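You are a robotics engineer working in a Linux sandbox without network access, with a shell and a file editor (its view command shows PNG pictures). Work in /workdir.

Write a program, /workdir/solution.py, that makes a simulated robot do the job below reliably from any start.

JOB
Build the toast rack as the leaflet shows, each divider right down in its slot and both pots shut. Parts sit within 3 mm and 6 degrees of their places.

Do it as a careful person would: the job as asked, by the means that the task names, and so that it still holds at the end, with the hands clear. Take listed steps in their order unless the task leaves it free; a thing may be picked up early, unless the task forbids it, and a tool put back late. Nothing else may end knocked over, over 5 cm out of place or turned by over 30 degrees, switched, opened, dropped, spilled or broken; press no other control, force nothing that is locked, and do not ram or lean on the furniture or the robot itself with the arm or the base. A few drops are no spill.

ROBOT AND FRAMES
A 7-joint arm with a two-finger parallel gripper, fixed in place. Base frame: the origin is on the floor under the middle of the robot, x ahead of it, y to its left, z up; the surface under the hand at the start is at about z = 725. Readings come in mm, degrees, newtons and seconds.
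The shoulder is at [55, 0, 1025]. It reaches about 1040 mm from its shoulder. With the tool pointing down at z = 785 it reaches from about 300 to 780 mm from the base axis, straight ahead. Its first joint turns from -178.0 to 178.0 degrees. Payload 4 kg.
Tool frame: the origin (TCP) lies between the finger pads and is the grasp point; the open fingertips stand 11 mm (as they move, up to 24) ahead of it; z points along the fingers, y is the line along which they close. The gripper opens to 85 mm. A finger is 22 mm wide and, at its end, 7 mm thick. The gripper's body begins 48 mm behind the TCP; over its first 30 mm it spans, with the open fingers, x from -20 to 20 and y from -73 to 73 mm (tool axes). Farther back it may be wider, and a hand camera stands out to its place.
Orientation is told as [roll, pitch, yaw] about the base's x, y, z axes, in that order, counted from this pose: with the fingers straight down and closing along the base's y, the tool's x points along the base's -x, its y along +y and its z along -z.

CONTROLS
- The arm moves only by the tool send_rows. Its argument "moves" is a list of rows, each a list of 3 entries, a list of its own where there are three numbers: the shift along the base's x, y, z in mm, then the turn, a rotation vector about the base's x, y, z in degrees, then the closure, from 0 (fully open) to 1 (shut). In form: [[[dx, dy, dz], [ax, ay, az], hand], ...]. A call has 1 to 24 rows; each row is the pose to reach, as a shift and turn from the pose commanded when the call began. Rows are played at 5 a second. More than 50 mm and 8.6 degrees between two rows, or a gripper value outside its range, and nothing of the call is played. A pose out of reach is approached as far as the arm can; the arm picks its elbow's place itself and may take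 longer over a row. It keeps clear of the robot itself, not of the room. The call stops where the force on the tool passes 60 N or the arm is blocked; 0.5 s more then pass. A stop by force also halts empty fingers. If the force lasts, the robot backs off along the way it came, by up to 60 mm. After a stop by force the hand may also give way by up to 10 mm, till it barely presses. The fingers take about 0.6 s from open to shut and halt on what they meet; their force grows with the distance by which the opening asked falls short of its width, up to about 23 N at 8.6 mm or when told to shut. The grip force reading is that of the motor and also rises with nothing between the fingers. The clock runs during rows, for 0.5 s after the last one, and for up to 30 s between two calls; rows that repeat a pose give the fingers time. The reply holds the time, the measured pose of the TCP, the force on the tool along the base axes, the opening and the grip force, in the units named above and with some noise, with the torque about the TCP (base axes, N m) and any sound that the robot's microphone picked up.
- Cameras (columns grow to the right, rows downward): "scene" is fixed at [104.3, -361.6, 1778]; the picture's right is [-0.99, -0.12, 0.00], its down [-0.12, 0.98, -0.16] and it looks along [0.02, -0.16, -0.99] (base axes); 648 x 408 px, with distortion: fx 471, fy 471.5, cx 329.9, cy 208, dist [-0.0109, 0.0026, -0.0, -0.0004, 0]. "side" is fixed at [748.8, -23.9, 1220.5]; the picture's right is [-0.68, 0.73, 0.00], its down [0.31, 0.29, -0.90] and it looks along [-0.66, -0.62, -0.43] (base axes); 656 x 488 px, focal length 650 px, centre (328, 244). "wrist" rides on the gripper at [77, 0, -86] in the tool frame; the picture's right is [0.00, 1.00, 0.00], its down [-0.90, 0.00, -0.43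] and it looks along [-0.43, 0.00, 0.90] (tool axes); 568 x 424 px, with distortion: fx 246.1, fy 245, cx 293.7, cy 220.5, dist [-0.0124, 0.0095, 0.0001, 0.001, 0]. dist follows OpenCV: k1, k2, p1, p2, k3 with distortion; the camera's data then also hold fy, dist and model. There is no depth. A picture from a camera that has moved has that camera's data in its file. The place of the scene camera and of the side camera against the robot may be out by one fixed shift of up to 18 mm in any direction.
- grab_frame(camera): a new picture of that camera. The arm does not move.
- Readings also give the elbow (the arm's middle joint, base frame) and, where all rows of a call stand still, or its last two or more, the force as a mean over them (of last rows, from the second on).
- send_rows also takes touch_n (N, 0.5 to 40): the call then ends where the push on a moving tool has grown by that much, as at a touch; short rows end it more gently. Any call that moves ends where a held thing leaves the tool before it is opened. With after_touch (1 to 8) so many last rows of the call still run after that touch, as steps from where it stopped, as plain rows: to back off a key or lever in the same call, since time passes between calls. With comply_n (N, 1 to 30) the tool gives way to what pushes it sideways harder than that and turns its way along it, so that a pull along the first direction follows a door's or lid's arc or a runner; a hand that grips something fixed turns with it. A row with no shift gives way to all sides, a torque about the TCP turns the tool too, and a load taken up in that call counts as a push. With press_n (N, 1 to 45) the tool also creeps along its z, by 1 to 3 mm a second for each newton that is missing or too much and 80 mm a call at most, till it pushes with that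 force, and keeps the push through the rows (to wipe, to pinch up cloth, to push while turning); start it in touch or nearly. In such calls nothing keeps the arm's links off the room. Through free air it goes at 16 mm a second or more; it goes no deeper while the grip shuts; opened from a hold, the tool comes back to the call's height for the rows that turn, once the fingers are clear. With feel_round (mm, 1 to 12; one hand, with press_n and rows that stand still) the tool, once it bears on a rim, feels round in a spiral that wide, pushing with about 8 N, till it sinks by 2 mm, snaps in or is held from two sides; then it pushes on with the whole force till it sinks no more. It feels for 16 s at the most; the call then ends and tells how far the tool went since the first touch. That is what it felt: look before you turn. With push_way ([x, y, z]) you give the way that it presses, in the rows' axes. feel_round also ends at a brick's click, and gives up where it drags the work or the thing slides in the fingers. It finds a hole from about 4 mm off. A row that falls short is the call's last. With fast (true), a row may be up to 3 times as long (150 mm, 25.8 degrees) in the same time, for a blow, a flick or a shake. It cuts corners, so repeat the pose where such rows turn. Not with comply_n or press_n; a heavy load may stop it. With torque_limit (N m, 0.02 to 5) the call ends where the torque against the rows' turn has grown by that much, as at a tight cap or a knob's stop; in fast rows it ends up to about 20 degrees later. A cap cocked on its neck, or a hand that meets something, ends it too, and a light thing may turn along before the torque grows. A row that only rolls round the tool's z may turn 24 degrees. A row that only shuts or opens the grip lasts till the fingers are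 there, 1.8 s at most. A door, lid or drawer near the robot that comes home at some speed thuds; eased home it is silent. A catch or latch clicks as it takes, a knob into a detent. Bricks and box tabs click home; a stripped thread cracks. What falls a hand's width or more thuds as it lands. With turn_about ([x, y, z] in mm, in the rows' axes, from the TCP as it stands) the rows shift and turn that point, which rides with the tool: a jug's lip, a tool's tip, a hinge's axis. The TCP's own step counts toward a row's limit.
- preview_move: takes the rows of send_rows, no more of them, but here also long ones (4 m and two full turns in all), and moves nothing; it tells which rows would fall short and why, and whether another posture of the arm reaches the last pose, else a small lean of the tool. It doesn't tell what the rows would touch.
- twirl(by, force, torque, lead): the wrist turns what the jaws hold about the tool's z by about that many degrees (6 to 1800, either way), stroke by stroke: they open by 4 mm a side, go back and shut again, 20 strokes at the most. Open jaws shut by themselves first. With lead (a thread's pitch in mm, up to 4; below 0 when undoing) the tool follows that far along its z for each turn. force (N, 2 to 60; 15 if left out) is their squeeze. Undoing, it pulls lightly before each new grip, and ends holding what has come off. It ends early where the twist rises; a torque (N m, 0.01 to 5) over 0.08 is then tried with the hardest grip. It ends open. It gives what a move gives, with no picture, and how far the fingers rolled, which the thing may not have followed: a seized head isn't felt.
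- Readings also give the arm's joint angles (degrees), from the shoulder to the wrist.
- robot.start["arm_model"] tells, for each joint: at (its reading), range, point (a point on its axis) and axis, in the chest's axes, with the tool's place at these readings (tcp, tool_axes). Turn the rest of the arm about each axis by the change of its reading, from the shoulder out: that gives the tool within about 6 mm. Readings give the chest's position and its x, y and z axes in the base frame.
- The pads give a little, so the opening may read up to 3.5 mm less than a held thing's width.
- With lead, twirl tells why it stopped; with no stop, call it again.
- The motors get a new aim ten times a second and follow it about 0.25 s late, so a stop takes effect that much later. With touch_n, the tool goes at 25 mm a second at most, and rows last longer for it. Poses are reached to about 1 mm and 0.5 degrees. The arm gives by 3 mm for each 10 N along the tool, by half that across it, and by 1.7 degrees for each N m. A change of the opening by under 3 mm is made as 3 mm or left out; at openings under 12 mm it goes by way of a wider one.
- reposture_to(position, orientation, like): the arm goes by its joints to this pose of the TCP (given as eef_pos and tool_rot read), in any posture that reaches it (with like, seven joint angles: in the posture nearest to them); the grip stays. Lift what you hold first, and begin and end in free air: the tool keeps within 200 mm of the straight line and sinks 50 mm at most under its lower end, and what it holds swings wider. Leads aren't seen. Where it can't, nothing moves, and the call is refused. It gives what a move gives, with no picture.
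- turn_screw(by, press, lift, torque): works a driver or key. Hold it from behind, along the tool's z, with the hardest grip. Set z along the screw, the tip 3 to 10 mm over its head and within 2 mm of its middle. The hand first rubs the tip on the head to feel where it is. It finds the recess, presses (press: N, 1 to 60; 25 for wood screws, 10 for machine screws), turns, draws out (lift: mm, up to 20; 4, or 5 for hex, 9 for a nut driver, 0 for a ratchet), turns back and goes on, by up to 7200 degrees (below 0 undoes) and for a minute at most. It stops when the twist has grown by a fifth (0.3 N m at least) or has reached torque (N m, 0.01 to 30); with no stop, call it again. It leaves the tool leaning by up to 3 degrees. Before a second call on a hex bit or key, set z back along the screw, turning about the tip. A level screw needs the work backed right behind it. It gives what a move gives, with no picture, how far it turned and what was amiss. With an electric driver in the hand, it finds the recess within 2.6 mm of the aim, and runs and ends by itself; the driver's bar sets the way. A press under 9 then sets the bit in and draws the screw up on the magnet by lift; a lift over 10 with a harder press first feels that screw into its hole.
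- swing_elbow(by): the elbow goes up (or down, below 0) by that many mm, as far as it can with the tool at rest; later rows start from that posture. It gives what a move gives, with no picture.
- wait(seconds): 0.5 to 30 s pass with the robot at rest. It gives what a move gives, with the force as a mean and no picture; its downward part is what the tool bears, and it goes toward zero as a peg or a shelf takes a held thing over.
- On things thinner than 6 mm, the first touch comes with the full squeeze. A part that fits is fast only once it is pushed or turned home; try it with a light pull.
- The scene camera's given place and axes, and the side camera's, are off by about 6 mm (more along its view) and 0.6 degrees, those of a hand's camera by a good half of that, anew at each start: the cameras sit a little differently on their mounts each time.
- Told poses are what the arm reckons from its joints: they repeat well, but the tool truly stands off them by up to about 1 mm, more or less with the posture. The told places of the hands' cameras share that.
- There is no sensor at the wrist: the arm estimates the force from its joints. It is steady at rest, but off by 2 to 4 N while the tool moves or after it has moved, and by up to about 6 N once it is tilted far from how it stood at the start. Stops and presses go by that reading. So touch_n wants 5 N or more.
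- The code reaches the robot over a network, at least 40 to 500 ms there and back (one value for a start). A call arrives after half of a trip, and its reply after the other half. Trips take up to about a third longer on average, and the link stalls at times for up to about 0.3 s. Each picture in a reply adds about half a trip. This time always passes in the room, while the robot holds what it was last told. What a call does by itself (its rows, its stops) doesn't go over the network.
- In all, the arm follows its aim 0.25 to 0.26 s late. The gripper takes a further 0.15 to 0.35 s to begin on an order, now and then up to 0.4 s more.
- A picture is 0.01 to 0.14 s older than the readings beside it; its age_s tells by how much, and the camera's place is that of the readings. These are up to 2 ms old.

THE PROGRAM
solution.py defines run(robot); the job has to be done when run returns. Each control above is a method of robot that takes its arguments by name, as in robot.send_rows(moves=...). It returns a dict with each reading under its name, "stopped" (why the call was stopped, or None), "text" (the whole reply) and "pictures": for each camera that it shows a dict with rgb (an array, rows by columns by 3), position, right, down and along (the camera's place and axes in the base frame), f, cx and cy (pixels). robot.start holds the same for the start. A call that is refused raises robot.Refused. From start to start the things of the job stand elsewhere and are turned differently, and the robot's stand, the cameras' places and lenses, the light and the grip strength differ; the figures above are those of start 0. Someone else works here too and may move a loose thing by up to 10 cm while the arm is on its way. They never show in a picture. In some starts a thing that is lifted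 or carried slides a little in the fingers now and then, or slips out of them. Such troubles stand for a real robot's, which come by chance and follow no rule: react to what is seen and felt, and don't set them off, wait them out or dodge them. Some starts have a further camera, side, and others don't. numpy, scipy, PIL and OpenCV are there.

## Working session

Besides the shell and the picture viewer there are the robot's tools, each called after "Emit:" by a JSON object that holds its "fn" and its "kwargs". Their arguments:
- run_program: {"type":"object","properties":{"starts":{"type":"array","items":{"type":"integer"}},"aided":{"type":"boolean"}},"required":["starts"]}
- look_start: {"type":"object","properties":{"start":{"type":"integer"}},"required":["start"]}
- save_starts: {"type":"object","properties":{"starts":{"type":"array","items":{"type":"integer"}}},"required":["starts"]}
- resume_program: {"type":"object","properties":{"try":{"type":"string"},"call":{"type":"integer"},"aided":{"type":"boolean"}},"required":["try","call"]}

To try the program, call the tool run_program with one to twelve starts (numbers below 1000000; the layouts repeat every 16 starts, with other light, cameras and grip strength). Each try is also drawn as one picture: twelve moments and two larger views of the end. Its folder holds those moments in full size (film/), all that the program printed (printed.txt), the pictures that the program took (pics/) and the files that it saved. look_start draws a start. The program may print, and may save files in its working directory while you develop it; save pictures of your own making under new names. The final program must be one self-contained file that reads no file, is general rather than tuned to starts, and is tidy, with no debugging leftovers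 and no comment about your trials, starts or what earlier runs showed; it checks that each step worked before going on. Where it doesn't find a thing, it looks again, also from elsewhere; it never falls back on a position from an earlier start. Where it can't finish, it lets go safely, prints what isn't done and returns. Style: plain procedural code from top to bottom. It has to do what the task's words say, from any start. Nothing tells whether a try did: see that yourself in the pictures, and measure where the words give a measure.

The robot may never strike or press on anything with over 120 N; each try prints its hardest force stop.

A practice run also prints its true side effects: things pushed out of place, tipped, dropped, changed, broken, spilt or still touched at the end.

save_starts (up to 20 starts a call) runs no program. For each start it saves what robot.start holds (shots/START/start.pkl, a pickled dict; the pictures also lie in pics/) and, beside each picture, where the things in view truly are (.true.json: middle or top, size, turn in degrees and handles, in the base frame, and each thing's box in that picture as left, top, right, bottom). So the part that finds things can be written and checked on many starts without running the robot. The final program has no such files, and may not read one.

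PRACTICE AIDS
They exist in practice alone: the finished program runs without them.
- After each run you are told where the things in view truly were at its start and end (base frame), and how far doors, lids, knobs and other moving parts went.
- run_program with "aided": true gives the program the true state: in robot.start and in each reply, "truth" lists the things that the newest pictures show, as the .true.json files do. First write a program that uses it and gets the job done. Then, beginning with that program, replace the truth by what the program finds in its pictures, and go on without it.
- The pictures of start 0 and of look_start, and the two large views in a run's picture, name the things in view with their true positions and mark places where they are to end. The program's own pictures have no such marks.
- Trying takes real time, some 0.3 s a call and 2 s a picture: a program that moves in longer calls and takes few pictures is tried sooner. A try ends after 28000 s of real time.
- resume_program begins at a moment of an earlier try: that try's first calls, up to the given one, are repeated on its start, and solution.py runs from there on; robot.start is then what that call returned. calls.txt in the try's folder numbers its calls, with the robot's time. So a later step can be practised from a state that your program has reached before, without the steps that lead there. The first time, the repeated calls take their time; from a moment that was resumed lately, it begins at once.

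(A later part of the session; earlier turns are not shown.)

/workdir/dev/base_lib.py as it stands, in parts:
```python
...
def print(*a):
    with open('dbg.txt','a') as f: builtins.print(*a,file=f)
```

Emit:
{"fn": "run_program", "kwargs": {"starts": [1600,1713,1826,1939,2052,2165,2278,2391,2504,2617,2730,2843]}}

```text
start 1600: the program ran to its end; ended at 904 s after 446 calls; force stops 0; side effects: none; picture: runs/027_start1600/film.png
truly, at the start (base frame, mm): toast rack base middle [55.0, -612.0, 735.0], turned 80.0 degrees; brass ring handle middle [-219.0, -606.0, 800.0], turned -180.0 degrees; tall walnut divider middle [352.0, -655.0, 780.0], turned -176.0 degrees; tall walnut divider middle [256.0, -661.0, 780.0], turned -176.0 degrees; medium cherry divider middle [400.0, -652.0, 772.0], turned -176.0 degrees; medium cherry divider middle [-267.0, -607.0, 772.0], turned -180.0 degrees; low maple divider middle [304.0, -658.0, 765.0], turned -176.0 degrees; low maple divider middle [-171.0, -606.0, 765.0], turned -180.0 degrees; yellow butter pot middle [-180.0, -510.0, 751.0], turned -49.0 degrees; yellow pot lid middle [387.0, -435.0, 745.0], turned -26.0 degrees; red jam pot middle [263.0, -471.0, 751.0], turned 157.0 degrees; red pot lid middle [-114.0, -672.0, 745.0], turned 165.0 degrees; pink prep board middle [323.0, -587.0, 736.0], turned -176.0 degrees; purple prep board middle [-219.0, -536.0, 736.0], turned -180.0 degrees
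truly, at the end (base frame, mm): toast rack base middle [55.0, -612.0, 735.0], turned 80.0 degrees; brass ring handle middle [19.0, -606.0, 797.0], turned -99.0 degrees; tall walnut divider middle [23.0, -581.0, 777.0], turned 80.0 degrees; tall walnut divider middle [14.0, -631.0, 777.0], turned -100.0 degrees; medium cherry divider middle [27.0, -557.0, 769.0], turned 81.0 degrees; medium cherry divider middle [10.0, -655.0, 769.0], turned -100.0 degrees; low maple divider middle [31.0, -532.0, 762.0], turned 80.0 degrees; low maple divider middle [6.0, -680.0, 762.0], turned -100.0 degrees; yellow butter pot middle [88.0, -664.0, 754.0], turned 37.0 degrees; yellow pot lid middle [89.0, -664.0, 778.0], turned -54.0 degrees; red jam pot middle [104.0, -575.0, 754.0], turned -168.0 degrees; red pot lid middle [103.0, -576.0, 778.0], turned 178.0 degrees; purple prep board middle [-220.0, -536.0, 736.0], turned -180.0 degrees; pink prep board middle [323.0, -587.0, 736.0], turned -176.0 degrees
The toast rack is built.

start 1713: the program ran to its end; ended at 1033 s after 442 calls; force stops 0; side effects: none; picture: runs/027_start1713/film.png
truly, at the start (base frame, mm): toast rack base middle [88.0, -566.0, 735.0], turned -168.0 degrees; brass ring handle middle [-217.0, -636.0, 800.0], turned 169.0 degrees; tall walnut divider middle [359.0, -567.0, 780.0], turned 179.0 degrees; tall walnut divider middle [263.0, -566.0, 780.0], turned 179.0 degrees; medium cherry divider middle [407.0, -568.0, 772.0], turned 179.0 degrees; medium cherry divider middle [-264.0, -627.0, 772.0], turned 169.0 degrees; low maple divider middle [311.0, -567.0, 765.0], turned 179.0 degrees; low maple divider middle [-170.0, -646.0, 765.0], turned 169.0 degrees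; yellow butter pot middle [-91.0, -642.0, 748.0], turned -153.0 degrees; yellow pot lid middle [251.0, -483.0, 745.0], turned -178.0 degrees; red jam pot middle [291.0, -421.0, 751.0], turned 179.0 degrees; red pot lid middle [-245.0, -450.0, 745.0], turned 147.0 degrees; pink prep board middle [335.0, -497.0, 736.0], turned 179.0 degrees
truly, at the end (base frame, mm): toast rack base middle [88.0, -566.0, 735.0], turned -168.0 degrees; brass ring handle middle [95.0, -602.0, 797.0], turned -168.0 degrees; tall walnut divider middle [119.0, -597.0, 777.0], turned -169.0 degrees; tall walnut divider middle [71.0, -607.0, 777.0], turned 11.0 degrees; medium cherry divider middle [144.0, -592.0, 769.0], turned -168.0 degrees; medium cherry divider middle [46.0, -612.0, 769.0], turned 12.0 degrees; low maple divider middle [169.0, -587.0, 762.0], turned -168.0 degrees; low maple divider middle [22.0, -617.0, 762.0], turned -168.0 degrees; yellow butter pot middle [123.0, -515.0, 754.0], turned 157.0 degrees; yellow pot lid middle [123.0, -516.0, 778.0], turned 178.0 degrees; red jam pot middle [35.0, -534.0, 754.0], turned 150.0 degrees; red pot lid middle [35.0, -533.0, 778.0], turned 178.0 degrees; pink prep board middle [335.0, -497.0, 736.0], turned 179.0 degrees; purple prep board middle [-203.0, -567.0, 736.0], turned 169.0 degrees
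The toast rack is built.

start 1826: the program ran to its end; ended at 798 s after 381 calls; force stops 0; side effects: none; picture: runs/027_start1826/film.png
truly, at the start (base frame, mm): toast rack base middle [373.0, -417.0, 735.0], turned 146.0 degrees; brass ring handle middle [296.0, -667.0, 800.0], turned -133.0 degrees; tall walnut divider middle [683.0, -277.0, 780.0], turned -122.0 degrees; tall walnut divider middle [632.0, -358.0, 780.0], turned -122.0 degrees; medium cherry divider middle [709.0, -236.0, 772.0], turned -122.0 degrees; medium cherry divider middle [263.0, -703.0, 772.0], turned -133.0 degrees; low maple divider middle [658.0, -317.0, 765.0], turned -122.0 degrees; low maple divider middle [328.0, -632.0, 765.0], turned -133.0 degrees; yellow butter pot middle [224.0, -488.0, 751.0], turned -42.0 degrees; yellow pot lid middle [745.0, -347.0, 743.0], turned -58.0 degrees; red jam pot middle [484.0, -257.0, 751.0], turned 120.0 degrees; red pot lid middle [105.0, -629.0, 745.0], turned 48.0 degrees; purple prep board middle [244.0, -620.0, 736.0], turned -133.0 degrees
truly, at the end (base frame, mm): toast rack base middle [373.0, -417.0, 735.0], turned 146.0 degrees; brass ring handle middle [353.0, -447.0, 797.0], turned -34.0 degrees; tall walnut divider middle [332.0, -433.0, 777.0], turned 146.0 degrees; tall walnut divider middle [373.0, -461.0, 777.0], turned 146.0 degrees; medium cherry divider middle [394.0, -475.0, 769.0], turned -34.0 degrees; medium cherry divider middle [311.0, -419.0, 769.0], turned -34.0 degrees; low maple divider middle [414.0, -489.0, 762.0], turned 146.0 degrees; low maple divider middle [290.0, -405.0, 762.0], turned -34.0 degrees; yellow butter pot middle [434.0, -406.0, 754.0], turned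 -75.0 degrees; yellow pot lid middle [434.0, -407.0, 778.0], turned -120.0 degrees; red jam pot middle [359.0, -357.0, 754.0], turned 30.0 degrees; red pot lid middle [359.0, -357.0, 778.0], turned 84.0 degrees; pink prep board middle [611.0, -260.0, 736.0], turned -122.0 degrees; purple prep board middle [244.0, -620.0, 736.0], turned -133.0 degrees
The toast rack is built.

start 1939: the program ran to its end; ended at 864 s after 419 calls; force stops 0; side effects: none; picture: runs/027_start1939/film.png
truly, at the start (base frame, mm): toast rack base middle [20.0, -574.0, 735.0], turned 88.0 degrees; brass ring handle middle [-240.0, -611.0, 800.0], turned -179.0 degrees; tall walnut divider middle [313.0, -578.0, 780.0], turned -172.0 degrees; tall walnut divider middle [218.0, -592.0, 780.0], turned -172.0 degrees; medium cherry divider middle [361.0, -572.0, 772.0], turned -172.0 degrees; medium cherry divider middle [-288.0, -612.0, 772.0], turned -179.0 degrees; low maple divider middle [266.0, -585.0, 765.0], turned -172.0 degrees; low maple divider middle [-192.0, -610.0, 765.0], turned -179.0 degrees; yellow butter pot middle [-170.0, -537.0, 751.0], turned -71.0 degrees; yellow pot lid middle [202.0, -363.0, 743.0], turned -79.0 degrees; red jam pot middle [214.0, -488.0, 751.0], turned 18.0 degrees; red pot lid middle [-365.0, -426.0, 742.0], turned 110.0 degrees; pink prep board middle [280.0, -512.0, 736.0], turned -172.0 degrees; purple prep board middle [-242.0, -541.0, 736.0], turned -179.0 degrees
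truly, at the end (base frame, mm): toast rack base middle [20.0, -574.0, 735.0], turned 88.0 degrees; brass ring handle middle [-17.0, -573.0, 797.0], turned -92.0 degrees; tall walnut divider middle [-16.0, -548.0, 777.0], turned 88.0 degrees; tall walnut divider middle [-17.0, -598.0, 777.0], turned 88.0 degrees; medium cherry divider middle [-14.0, -523.0, 769.0], turned 88.0 degrees; medium cherry divider middle [-18.0, -623.0, 769.0], turned 88.0 degrees; low maple divider middle [-13.0, -498.0, 762.0], turned 87.0 degrees; low maple divider middle [-19.0, -648.0, 762.0], turned -92.0 degrees; yellow butter pot middle [60.0, -621.0, 754.0], turned 23.0 degrees; yellow pot lid middle [60.0, -622.0, 778.0], turned -41.0 degrees; red jam pot middle [64.0, -531.0, 754.0], turned 77.0 degrees; red pot lid middle [64.0, -530.0, 778.0], turned 152.0 degrees; pink prep board middle [280.0, -512.0, 736.0], turned -172.0 degrees; purple prep board middle [-242.0, -541.0, 736.0], turned -179.0 degrees
The toast rack is built.

start 2052: the program ran to its end; ended at 720 s after 385 calls; force stops 0; side effects: none; picture: runs/027_start2052/film.png
truly, at the start (base frame, mm): toast rack base middle [30.0, -628.0, 735.0], turned -177.0 degrees; brass ring handle middle [-261.0, -583.0, 800.0], turned -173.0 degrees; tall walnut divider middle [300.0, -604.0, 780.0], turned 167.0 degrees; tall walnut divider middle [207.0, -582.0, 780.0], turned 167.0 degrees; medium cherry divider middle [347.0, -615.0, 772.0], turned 167.0 degrees; medium cherry divider middle [-309.0, -588.0, 772.0], turned -173.0 degrees; low maple divider middle [253.0, -593.0, 765.0], turned 167.0 degrees; low maple divider middle [-213.0, -577.0, 765.0], turned -173.0 degrees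; yellow butter pot middle [-278.0, -371.0, 751.0], turned 97.0 degrees; yellow pot lid middle [438.0, -427.0, 743.0], turned -46.0 degrees; red jam pot middle [250.0, -475.0, 751.0], turned -178.0 degrees; red pot lid middle [-176.0, -405.0, 745.0], turned -92.0 degrees; pink prep board middle [293.0, -531.0, 736.0], turned 167.0 degrees
truly, at the end (base frame, mm): toast rack base middle [30.0, -628.0, 735.0], turned -177.0 degrees; brass ring handle middle [31.0, -664.0, 797.0], turned -177.0 degrees; tall walnut divider middle [56.0, -663.0, 777.0], turned -177.0 degrees; tall walnut divider middle [6.0, -665.0, 777.0], turned 2.0 degrees; medium cherry divider middle [81.0, -662.0, 769.0], turned -177.0 degrees; medium cherry divider middle [-19.0, -667.0, 769.0], turned -177.0 degrees; low maple divider middle [106.0, -661.0, 762.0], turned -177.0 degrees; low maple divider middle [-43.0, -668.0, 762.0], turned -177.0 degrees; yellow butter pot middle [72.0, -584.0, 754.0], turned 134.0 degrees; yellow pot lid middle [73.0, -584.0, 778.0], turned -87.0 degrees; red jam pot middle [-17.0, -588.0, 754.0], turned 153.0 degrees; red pot lid middle [-18.0, -588.0, 778.0], turned -81.0 degrees; pink prep board middle [293.0, -530.0, 736.0], turned 167.0 degrees; purple prep board middle [-269.0, -513.0, 736.0], turned -173.0 degrees
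The toast rack is built.

start 2165: the program ran to its end; ended at 741 s after 379 calls; force stops 0; side effects: none; picture: runs/027_start2165/film.png
truly, at the start (base frame, mm): toast rack base middle [157.0, -507.0, 735.0], turned 163.0 degrees; brass ring handle middle [-124.0, -621.0, 800.0], turned 178.0 degrees; tall walnut divider middle [467.0, -605.0, 780.0], turned 179.0 degrees; tall walnut divider middle [371.0, -605.0, 780.0], turned 179.0 degrees; medium cherry divider middle [515.0, -606.0, 772.0], turned 179.0 degrees; medium cherry divider middle [-172.0, -620.0, 772.0], turned 178.0 degrees; low maple divider middle [419.0, -605.0, 765.0], turned 179.0 degrees; low maple divider middle [-76.0, -623.0, 765.0], turned 178.0 degrees; yellow butter pot middle [-100.0, -530.0, 751.0], turned -13.0 degrees; yellow pot lid middle [333.0, -678.0, 745.0], turned 129.0 degrees; red jam pot middle [381.0, -482.0, 751.0], turned 101.0 degrees; red pot lid middle [-225.0, -524.0, 745.0], turned -141.0 degrees
truly, at the end (base frame, mm): toast rack base middle [157.0, -507.0, 735.0], turned 163.0 degrees; brass ring handle middle [147.0, -542.0, 797.0], turned -17.0 degrees; tall walnut divider middle [171.0, -549.0, 777.0], turned -17.0 degrees; tall walnut divider middle [123.0, -534.0, 777.0], turned 163.0 degrees; medium cherry divider middle [195.0, -557.0, 769.0], turned -17.0 degrees; medium cherry divider middle [99.0, -528.0, 769.0], turned 164.0 degrees; low maple divider middle [219.0, -564.0, 762.0], turned -17.0 degrees; low maple divider middle [75.0, -520.0, 762.0], turned 163.0 degrees; yellow butter pot middle [213.0, -480.0, 754.0], turned 9.0 degrees; yellow pot lid middle [213.0, -479.0, 778.0], turned 38.0 degrees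; red jam pot middle [126.0, -453.0, 754.0], turned 46.0 degrees; red pot lid middle [126.0, -453.0, 778.0], turned -93.0 degrees; purple prep board middle [-122.0, -551.0, 736.0], turned 178.0 degrees; pink prep board middle [443.0, -535.0, 736.0], turned 179.0 degrees
The toast rack is built.

start 2278: the program ran to its end; ended at 795 s after 401 calls; force stops 0; side effects: none; picture: runs/027_start2278/film.png
truly, at the start (base frame, mm): toast rack base middle [91.0, -476.0, 735.0], turned -13.0 degrees; brass ring handle middle [-188.0, -655.0, 800.0], turned -179.0 degrees; tall walnut divider middle [400.0, -615.0, 780.0], turned -171.0 degrees; tall walnut divider middle [305.0, -630.0, 780.0], turned -171.0 degrees; medium cherry divider middle [447.0, -607.0, 772.0], turned -171.0 degrees; medium cherry divider middle [-236.0, -655.0, 772.0], turned -179.0 degrees; low maple divider middle [352.0, -622.0, 765.0], turned -171.0 degrees; low maple divider middle [-140.0, -654.0, 765.0], turned -179.0 degrees; yellow butter pot middle [-122.0, -533.0, 751.0], turned 127.0 degrees; yellow pot lid middle [345.0, -394.0, 744.0], turned -77.0 degrees; red jam pot middle [314.0, -523.0, 751.0], turned 60.0 degrees; red pot lid middle [-106.0, -442.0, 745.0], turned -28.0 degrees; pink prep board middle [365.0, -549.0, 736.0], turned -171.0 degrees
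truly, at the end (base frame, mm): toast rack base middle [91.0, -476.0, 735.0], turned -13.0 degrees; brass ring handle middle [99.0, -441.0, 797.0], turned -13.0 degrees; tall walnut divider middle [124.0, -446.0, 777.0], turned -13.0 degrees; tall walnut divider middle [75.0, -435.0, 777.0], turned -13.0 degrees; medium cherry divider middle [148.0, -452.0, 769.0], turned -14.0 degrees; medium cherry divider middle [50.0, -429.0, 769.0], turned -13.0 degrees; low maple divider middle [173.0, -458.0, 762.0], turned -13.0 degrees; low maple divider middle [26.0, -424.0, 762.0], turned 167.0 degrees; yellow butter pot middle [37.0, -506.0, 754.0], turned 145.0 degrees; yellow pot lid middle [37.0, -506.0, 778.0], turned -106.0 degrees; red jam pot middle [125.0, -528.0, 754.0], turned 34.0 degrees; red pot lid middle [126.0, -528.0, 778.0], turned -14.0 degrees; pink prep board middle [365.0, -549.0, 736.0], turned -171.0 degrees; purple prep board middle [-188.0, -585.0, 736.0], turned -179.0 degrees
The toast rack is built.

start 2391: the program ran to its end; ended at 789 s after 383 calls; force stops 0; side effects: none; picture: runs/027_start2391/film.png
truly, at the start (base frame, mm): toast rack base middle [10.0, -520.0, 735.0], turned -60.0 degrees; brass ring handle middle [-260.0, -589.0, 800.0], turned -173.0 degrees; tall walnut divider middle [305.0, -639.0, 780.0], turned 178.0 degrees; tall walnut divider middle [209.0, -635.0, 780.0], turned 178.0 degrees; medium cherry divider middle [353.0, -641.0, 772.0], turned 178.0 degrees; medium cherry divider middle [-308.0, -595.0, 772.0], turned -173.0 degrees; low maple divider middle [257.0, -637.0, 765.0], turned 178.0 degrees; low maple divider middle [-213.0, -583.0, 765.0], turned -173.0 degrees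; yellow butter pot middle [-201.0, -409.0, 751.0], turned -137.0 degrees; yellow pot lid middle [219.0, -352.0, 737.0], turned 173.0 degrees; red jam pot middle [228.0, -478.0, 751.0], turned -141.0 degrees; red pot lid middle [-374.0, -371.0, 742.0], turned 32.0 degrees; pink prep board middle [284.0, -568.0, 736.0], turned 178.0 degrees
truly, at the end (base frame, mm): toast rack base middle [10.0, -520.0, 735.0], turned -60.0 degrees; brass ring handle middle [42.0, -503.0, 797.0], turned -60.0 degrees; tall walnut divider middle [54.0, -524.0, 777.0], turned 120.0 degrees; tall walnut divider middle [29.0, -480.0, 777.0], turned -60.0 degrees; medium cherry divider middle [67.0, -546.0, 769.0], turned -60.0 degrees; medium cherry divider middle [17.0, -459.0, 769.0], turned -60.0 degrees; low maple divider middle [79.0, -567.0, 762.0], turned 120.0 degrees; low maple divider middle [4.0, -437.0, 762.0], turned -60.0 degrees; yellow butter pot middle [-49.0, -503.0, 754.0], turned -148.0 degrees; yellow pot lid middle [-49.0, -502.0, 778.0], turned 146.0 degrees; red jam pot middle [-5.0, -581.0, 754.0], turned 150.0 degrees; red pot lid middle [-5.0, -581.0, 778.0], turned -19.0 degrees; purple prep board middle [-269.0, -519.0, 736.0], turned -173.0 degrees; pink prep board middle [284.0, -568.0, 736.0], turned 178.0 degrees
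The toast rack is built.

start 2504: the program ran to its end; ended at 927 s after 389 calls; force stops 0; side effects: none; picture: runs/027_start2504/film.png
truly, at the start (base frame, mm): toast rack base middle [290.0, -361.0, 735.0], turned -117.0 degrees; brass ring handle middle [185.0, -638.0, 800.0], turned -130.0 degrees; tall walnut divider middle [596.0, -221.0, 780.0], turned -132.0 degrees; tall walnut divider middle [532.0, -293.0, 780.0], turned -132.0 degrees; medium cherry divider middle [628.0, -185.0, 772.0], turned -132.0 degrees; medium cherry divider middle [154.0, -675.0, 772.0], turned -130.0 degrees; low maple divider middle [564.0, -257.0, 765.0], turned -132.0 degrees; low maple divider middle [216.0, -602.0, 765.0], turned -130.0 degrees; yellow butter pot middle [133.0, -493.0, 751.0], turned -1.0 degrees; yellow pot lid middle [349.0, -152.0, 743.0], turned 103.0 degrees; red jam pot middle [441.0, -176.0, 751.0], turned -132.0 degrees; red pot lid middle [65.0, -423.0, 743.0], turned -42.0 degrees; pink prep board middle [527.0, -192.0, 736.0], turned -132.0 degrees
truly, at the end (base frame, mm): toast rack base middle [290.0, -361.0, 735.0], turned -117.0 degrees; brass ring handle middle [323.0, -378.0, 797.0], turned -117.0 degrees; tall walnut divider middle [334.0, -355.0, 777.0], turned -117.0 degrees; tall walnut divider middle [311.0, -399.0, 777.0], turned 63.0 degrees; medium cherry divider middle [346.0, -333.0, 769.0], turned -117.0 degrees; medium cherry divider middle [300.0, -422.0, 769.0], turned 63.0 degrees; low maple divider middle [357.0, -310.0, 762.0], turned -117.0 degrees; low maple divider middle [289.0, -444.0, 762.0], turned -117.0 degrees; yellow butter pot middle [273.0, -302.0, 754.0], turned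 54.0 degrees; yellow pot lid middle [273.0, -302.0, 778.0], turned 134.0 degrees; red jam pot middle [233.0, -382.0, 754.0], turned -148.0 degrees; red pot lid middle [233.0, -382.0, 778.0], turned -119.0 degrees; pink prep board middle [527.0, -192.0, 736.0], turned -132.0 degrees; purple prep board middle [131.0, -594.0, 736.0], turned -130.0 degrees
The toast rack is built.

start 2617: the program ran to its end; ended at 797 s after 373 calls; force stops 0; side effects: none; picture: runs/027_start2617/film.png
truly, at the start (base frame, mm): toast rack base middle [13.0, -451.0, 735.0], turned 164.0 degrees; brass ring handle middle [-274.0, -552.0, 800.0], turned 171.0 degrees; tall walnut divider middle [302.0, -516.0, 780.0], turned -180.0 degrees; tall walnut divider middle [206.0, -516.0, 780.0], turned -180.0 degrees; medium cherry divider middle [350.0, -516.0, 772.0], turned -180.0 degrees; medium cherry divider middle [-322.0, -544.0, 772.0], turned 171.0 degrees; low maple divider middle [254.0, -516.0, 765.0], turned -180.0 degrees; low maple divider middle [-227.0, -559.0, 765.0], turned 171.0 degrees; yellow butter pot middle [-247.0, -339.0, 751.0], turned -114.0 degrees; yellow pot lid middle [398.0, -593.0, 743.0], turned -102.0 degrees; red jam pot middle [232.0, -371.0, 751.0], turned -180.0 degrees; red pot lid middle [-375.0, -413.0, 742.0], turned 147.0 degrees; pink prep board middle [278.0, -446.0, 736.0], turned -180.0 degrees
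truly, at the end (base frame, mm): toast rack base middle [13.0, -451.0, 735.0], turned 164.0 degrees; brass ring handle middle [3.0, -486.0, 797.0], turned -16.0 degrees; tall walnut divider middle [27.0, -493.0, 777.0], turned 163.0 degrees; tall walnut divider middle [-21.0, -479.0, 777.0], turned -17.0 degrees; medium cherry divider middle [51.0, -500.0, 769.0], turned 163.0 degrees; medium cherry divider middle [-45.0, -472.0, 769.0], turned 163.0 degrees; low maple divider middle [75.0, -507.0, 762.0], turned 164.0 degrees; low maple divider middle [-69.0, -465.0, 762.0], turned 164.0 degrees; yellow butter pot middle [69.0, -423.0, 754.0], turned -74.0 degrees; yellow pot lid middle [69.0, -423.0, 778.0], turned 151.0 degrees; red jam pot middle [-17.0, -397.0, 754.0], turned 144.0 degrees; red pot lid middle [-17.0, -397.0, 778.0], turned -143.0 degrees; pink prep board middle [278.0, -446.0, 736.0], turned -180.0 degrees; purple prep board middle [-263.0, -482.0, 736.0], turned 171.0 degrees; toast rack leaflet middle [-10.0, -840.0, 858.0], turned -178.0 degrees
The toast rack is built.

start 2730: the program ran to its end; ended at 745 s after 386 calls; force stops 0; side effects: none; picture: runs/027_start2730/film.png
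truly, at the start (base frame, mm): toast rack base middle [106.0, -553.0, 735.0], turned -128.0 degrees; brass ring handle middle [-152.0, -522.0, 800.0], turned -178.0 degrees; tall walnut divider middle [410.0, -603.0, 780.0], turned -178.0 degrees; tall walnut divider middle [314.0, -607.0, 780.0], turned -178.0 degrees; medium cherry divider middle [458.0, -601.0, 772.0], turned -178.0 degrees; medium cherry divider middle [-200.0, -523.0, 772.0], turned -178.0 degrees; low maple divider middle [362.0, -605.0, 765.0], turned -178.0 degrees; low maple divider middle [-104.0, -520.0, 765.0], turned -178.0 degrees; yellow butter pot middle [-111.0, -310.0, 751.0], turned -143.0 degrees; yellow pot lid middle [322.0, -531.0, 745.0], turned 14.0 degrees; red jam pot middle [324.0, -424.0, 751.0], turned -122.0 degrees; red pot lid middle [-242.0, -602.0, 745.0], turned 142.0 degrees; purple prep board middle [-154.0, -452.0, 736.0], turned -178.0 degrees; yellow beaker middle [-400.0, -585.0, 769.0], turned -180.0 degrees; green beaker middle [-355.0, -680.0, 769.0], turned -180.0 degrees
truly, at the end (base frame, mm): toast rack base middle [106.0, -553.0, 735.0], turned -128.0 degrees; brass ring handle middle [134.0, -576.0, 797.0], turned -128.0 degrees; tall walnut divider middle [150.0, -556.0, 777.0], turned 52.0 degrees; tall walnut divider middle [119.0, -596.0, 777.0], turned 52.0 degrees; medium cherry divider middle [165.0, -536.0, 769.0], turned 52.0 degrees; medium cherry divider middle [104.0, -616.0, 769.0], turned -128.0 degrees; low maple divider middle [180.0, -516.0, 762.0], turned -128.0 degrees; low maple divider middle [88.0, -635.0, 762.0], turned -128.0 degrees; yellow butter pot middle [100.0, -492.0, 754.0], turned -65.0 degrees; yellow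 pot lid middle [100.0, -492.0, 778.0], turned -11.0 degrees; red jam pot middle [45.0, -563.0, 754.0], turned -112.0 degrees; red pot lid middle [44.0, -563.0, 778.0], turned 158.0 degrees; purple prep board middle [-154.0, -452.0, 736.0], turned -178.0 degrees; pink prep board middle [383.0, -534.0, 736.0], turned -178.0 degrees; toast rack leaflet middle [100.0, -835.0, 858.0], turned -178.0 degrees
The toast rack is built.

start 2843: the program ran to its end; ended at 843 s after 400 calls; force stops 0; side effects: none; picture: runs/027_start2843/film.png
truly, at the start (base frame, mm): toast rack base middle [176.0, -550.0, 735.0], turned 76.0 degrees; brass ring handle middle [-115.0, -606.0, 800.0], turned -173.0 degrees; tall walnut divider middle [465.0, -625.0, 780.0], turned -177.0 degrees; tall walnut divider middle [369.0, -630.0, 780.0], turned -177.0 degrees; medium cherry divider middle [513.0, -623.0, 772.0], turned -177.0 degrees; medium cherry divider middle [-163.0, -611.0, 772.0], turned -173.0 degrees; low maple divider middle [417.0, -628.0, 765.0], turned -177.0 degrees; low maple divider middle [-67.0, -600.0, 765.0], turned -173.0 degrees; yellow butter pot middle [-92.0, -366.0, 748.0], turned 21.0 degrees; yellow pot lid middle [500.0, -446.0, 745.0], turned -106.0 degrees; red jam pot middle [365.0, -449.0, 751.0], turned -167.0 degrees; red pot lid middle [-79.0, -689.0, 743.0], turned -58.0 degrees; pink prep board middle [438.0, -557.0, 736.0], turned -177.0 degrees
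truly, at the end (base frame, mm): toast rack base middle [176.0, -550.0, 735.0], turned 76.0 degrees; brass ring handle middle [140.0, -541.0, 797.0], turned -104.0 degrees; tall walnut divider middle [147.0, -516.0, 777.0], turned 76.0 degrees; tall walnut divider middle [134.0, -565.0, 777.0], turned -104.0 degrees; medium cherry divider middle [153.0, -492.0, 769.0], turned 76.0 degrees; medium cherry divider middle [128.0, -590.0, 769.0], turned -104.0 degrees; low maple divider middle [159.0, -468.0, 762.0], turned 76.0 degrees; low maple divider middle [123.0, -614.0, 762.0], turned -104.0 degrees; yellow butter pot middle [206.0, -604.0, 754.0], turned 74.0 degrees; yellow pot lid middle [206.0, -605.0, 778.0], turned -128.0 degrees; red jam pot middle [228.0, -516.0, 754.0], turned -133.0 degrees; red pot lid middle [228.0, -516.0, 778.0], turned -52.0 degrees; purple prep board middle [-124.0, -536.0, 736.0], turned -173.0 degrees; pink prep board middle [438.0, -556.0, 736.0], turned -177.0 degrees
The toast rack is built.
```

```bash
cd /workdir/runs; ls 027_start1600 027_start1600/pics | head -24; head -5 027_start1600/calls.txt; cat 027_start1600/printed.txt; ls /workdir/shots | head -40 | tr '\n' ' '; for d in 027_*; do echo $d $(grep -c grab_frame $d/calls.txt) $(grep -c reposture $d/calls.txt); done
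```

```text
027_start1600:
calls.txt
film
film.png
pics
printed.txt
solution.py

027_start1600/pics:
000_scene.json
000_scene.png
000_side.json
000_side.png
000_wrist.json
000_wrist.png
005_wrist.json
005_wrist.png
009_wrist.json
009_wrist.png
013_wrist.json
013_wrist.png
017_wrist.json
017_wrist.png
021_wrist.json
1 1.9 s send_rows
2 6.7 s send_rows
3 7.8 s wait
4 7.9 s grab_frame
5 11.7 s send_rows
The toast rack is built.
0 1 10 11 12 13 14 15 2 3 4 5 6 7 8 9 027_start1600 90 0
027_start1713 89 0
027_start1826 74 0
027_start1939 83 0
027_start2052 74 0
027_start2165 73 0
027_start2278 79 0
027_start2391 75 0
027_start2504 75 0
027_start2617 71 0
027_start2730 75 0
027_start2843 79 0
```

View /workdir/runs/027_start1713/film.png

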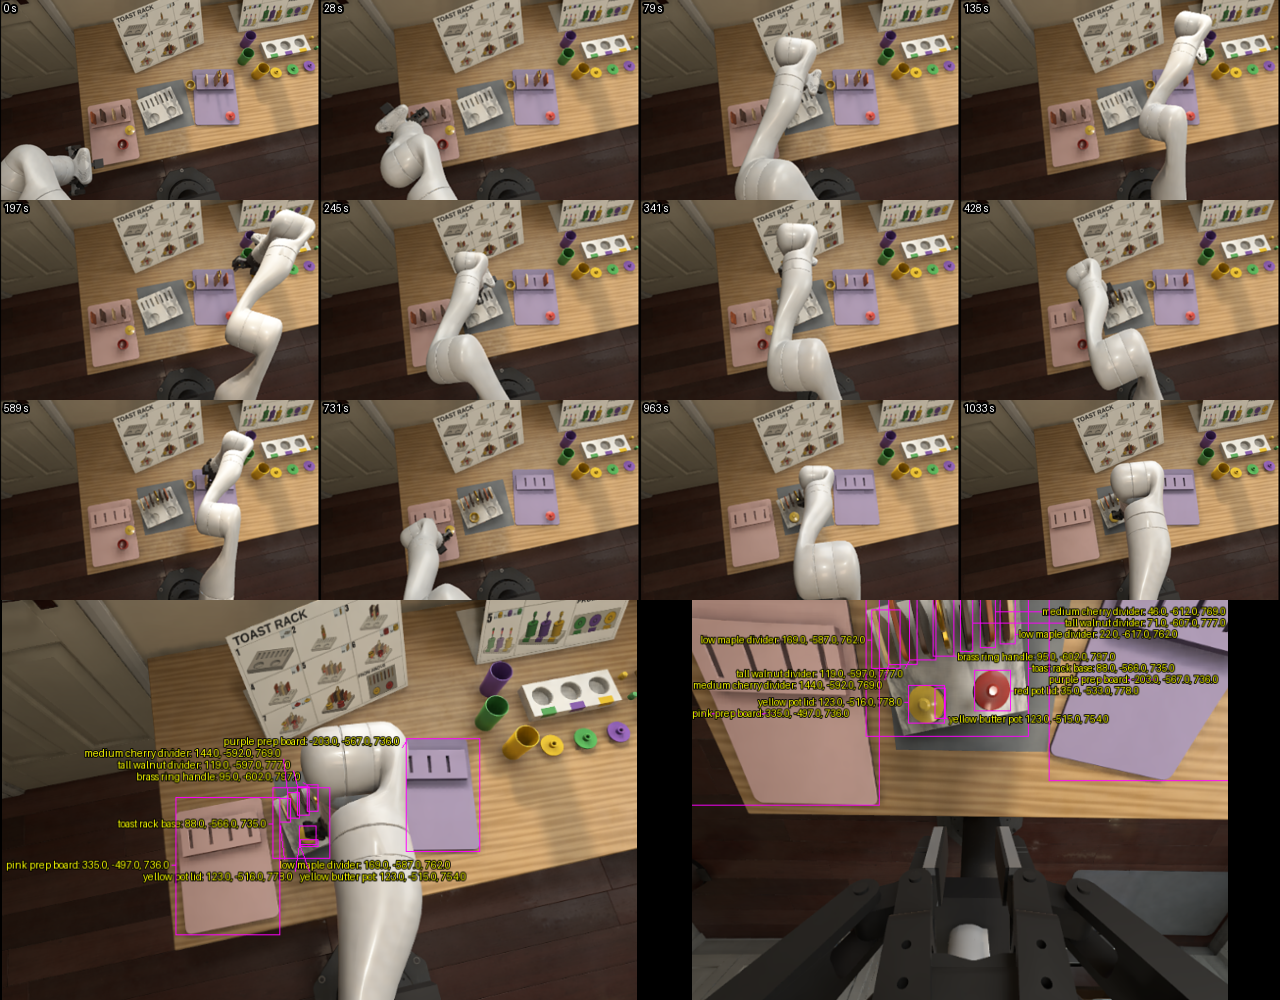

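```bash
cd /workdir/dev; cat > meas.py <<'E'
import numpy as np
# base x y yaw | handle, walnut x2, cherry x2, maple x2 (x y z yaw) | yellow pot, lid, red pot, lid (x y z)
def m(name,s):
    b,d,p=[np.array(t.split(),float) for t in s.split('|')]; d=d.reshape(7,4); p=p.reshape(4,3)
    a=np.radians(b[2]); R=np.array([[np.cos(a),np.sin(a)],[-np.sin(a),np.cos(a)]])
    q=(d[:,:2]-b[:2])@R.T; r=(p[:,:2]-b[:2])@R.T
    assert q[1,0]*q[2,0]<0 and q[3,0]*q[4,0]<0 and q[5,0]*q[6,0]<0
    e=np.linalg.norm(np.c_[abs(q[:,0])-[0,25,25,50,50,75,75],q[:,1]-36.5,d[:,2]-[797,777,777,769,769,762,762]],axis=1)
    f=np.linalg.norm(np.c_[r[:,0]-[-45,-45,45,45],r[:,1]+42.2,p[:,2]-[754,778,754,778]],axis=1)
    print(name,'dividers',e.max().round(1),'mm',abs((d[:,3]-b[2]+90)%180-90).max(),'deg; pots/lids',f.max().round(1),'mm')
import sys
for l in open(sys.argv[1]):
    if l.strip(): m(*l.split(':'))
E
cat > e27.txt <<'E'
1600:55 -612 80|19 -606 797 -99 23 -581 777 80 14 -631 777 -100 27 -557 769 81 10 -655 769 -100 31 -532 762 80 6 -680 762 -100|88 -664 754 89 -664 778 104 -575 754 103 -576 778
1713:88 -566 -168|95 -602 797 -168 119 -597 777 -169 71 -607 777 11 144 -592 769 -168 46 -612 769 12 169 -587 762 -168 22 -617 762 -168|123 -515 754 123 -516 778 35 -534 754 35 -533 778
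1826:373 -417 146|353 -447 797 -34 332 -433 777 146 373 -461 777 146 394 -475 769 -34 311 -419 769 -34 414 -489 762 146 290 -405 762 -34|434 -406 754 434 -407 778 359 -357 754 359 -357 778
1939:20 -574 88|-17 -573 797 -92 -16 -548 777 88 -17 -598 777 88 -14 -523 769 88 -18 -623 769 88 -13 -498 762 87 -19 -648 762 -92|60 -621 754 60 -622 778 64 -531 754 64 -530 778
2052:30 -628 -177|31 -664 797 -177 56 -663 777 -177 6 -665 777 2 81 -662 769 -177 -19 -667 769 -177 106 -661 762 -177 -43 -668 762 -177|72 -584 754 73 -584 778 -17 -588 754 -18 -588 778
2165:157 -507 163|147 -542 797 -17 171 -549 777 -17 123 -534 777 163 195 -557 769 -17 99 -528 769 164 219 -564 762 -17 75 -520 762 163|213 -480 754 213 -479 778 126 -453 754 126 -453 778
2278:91 -476 -13|99 -441 797 -13 124 -446 777 -13 75 -435 777 -13 148 -452 769 -14 50 -429 769 -13 173 -458 762 -13 26 -424 762 167|37 -506 754 37 -506 778 125 -528 754 126 -528 778
2391:10 -520 -60|42 -503 797 -60 54 -524 777 120 29 -480 777 -60 67 -546 769 -60 17 -459 769 -60 79 -567 762 120 4 -437 762 -60|-49 -503 754 -49 -502 778 -5 -581 754 -5 -581 778
2504:290 -361 -117|323 -378 797 -117 334 -355 777 -117 311 -399 777 63 346 -333 769 -117 300 -422 769 63 357 -310 762 -117 289 -444 762 -117|273 -302 754 273 -302 778 233 -382 754 233 -382 778
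2617:13 -451 164|3 -486 797 -16 27 -493 777 163 -21 -479 777 -17 51 -500 769 163 -45 -472 769 163 75 -507 762 164 -69 -465 762 164|69 -423 754 69 -423 778 -17 -397 754 -17 -397 778
2730:106 -553 -128|134 -576 797 -128 150 -556 777 52 119 -596 777 52 165 -536 769 52 104 -616 769 -128 180 -516 762 -128 88 -635 762 -128|100 -492 754 100 -492 778 45 -563 754 44 -563 778
2843:176 -550 76|140 -541 797 -104 147 -516 777 76 134 -565 777 -104 153 -492 769 76 128 -590 769 -104 159 -468 762 76 123 -614 762 -104|206 -604 754 206 -605 778 228 -516 754 228 -516 778
E
python meas.py e27.txt; cat ../runs/027_start1600/pics/005_wrist.json | head -c 600
```

```text
1600 dividers 1.1 mm 1.0 deg; pots/lids 1.7 mm
1713 dividers 1.2 mm 1.0 deg; pots/lids 1.1 mm
1826 dividers 0.8 mm 0.0 deg; pots/lids 1.2 mm
1939 dividers 0.9 mm 1.0 deg; pots/lids 1.7 mm
2052 dividers 1.2 mm 1.0 deg; pots/lids 0.9 mm
2165 dividers 1.0 mm 1.0 deg; pots/lids 1.0 mm
2278 dividers 1.0 mm 1.0 deg; pots/lids 1.2 mm
2391 dividers 1.3 mm 0.0 deg; pots/lids 1.3 mm
2504 dividers 0.9 mm 0.0 deg; pots/lids 1.0 mm
2617 dividers 0.4 mm 1.0 deg; pots/lids 1.9 mm
2730 dividers 1.1 mm 0.0 deg; pots/lids 1.2 mm
2843 dividers 1.0 mm 0.0 deg; pots/lids 1.1 mm
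{"position": [-147.9, -414.8, 1156.7], "right": [-0.8988, 0.4383, 0.0014], "down": [0.4365, 0.8948, 0.0938], "along": [0.0398, 0.085, -0.9956], "f": 246.1, "cx": 293.7, "cy": 220.5, "fy": 245.0, "dist": [-0.0124, 0.0095, 0.0001, 0.001, 0], "model": "radial", "age_s": 0.067}
```

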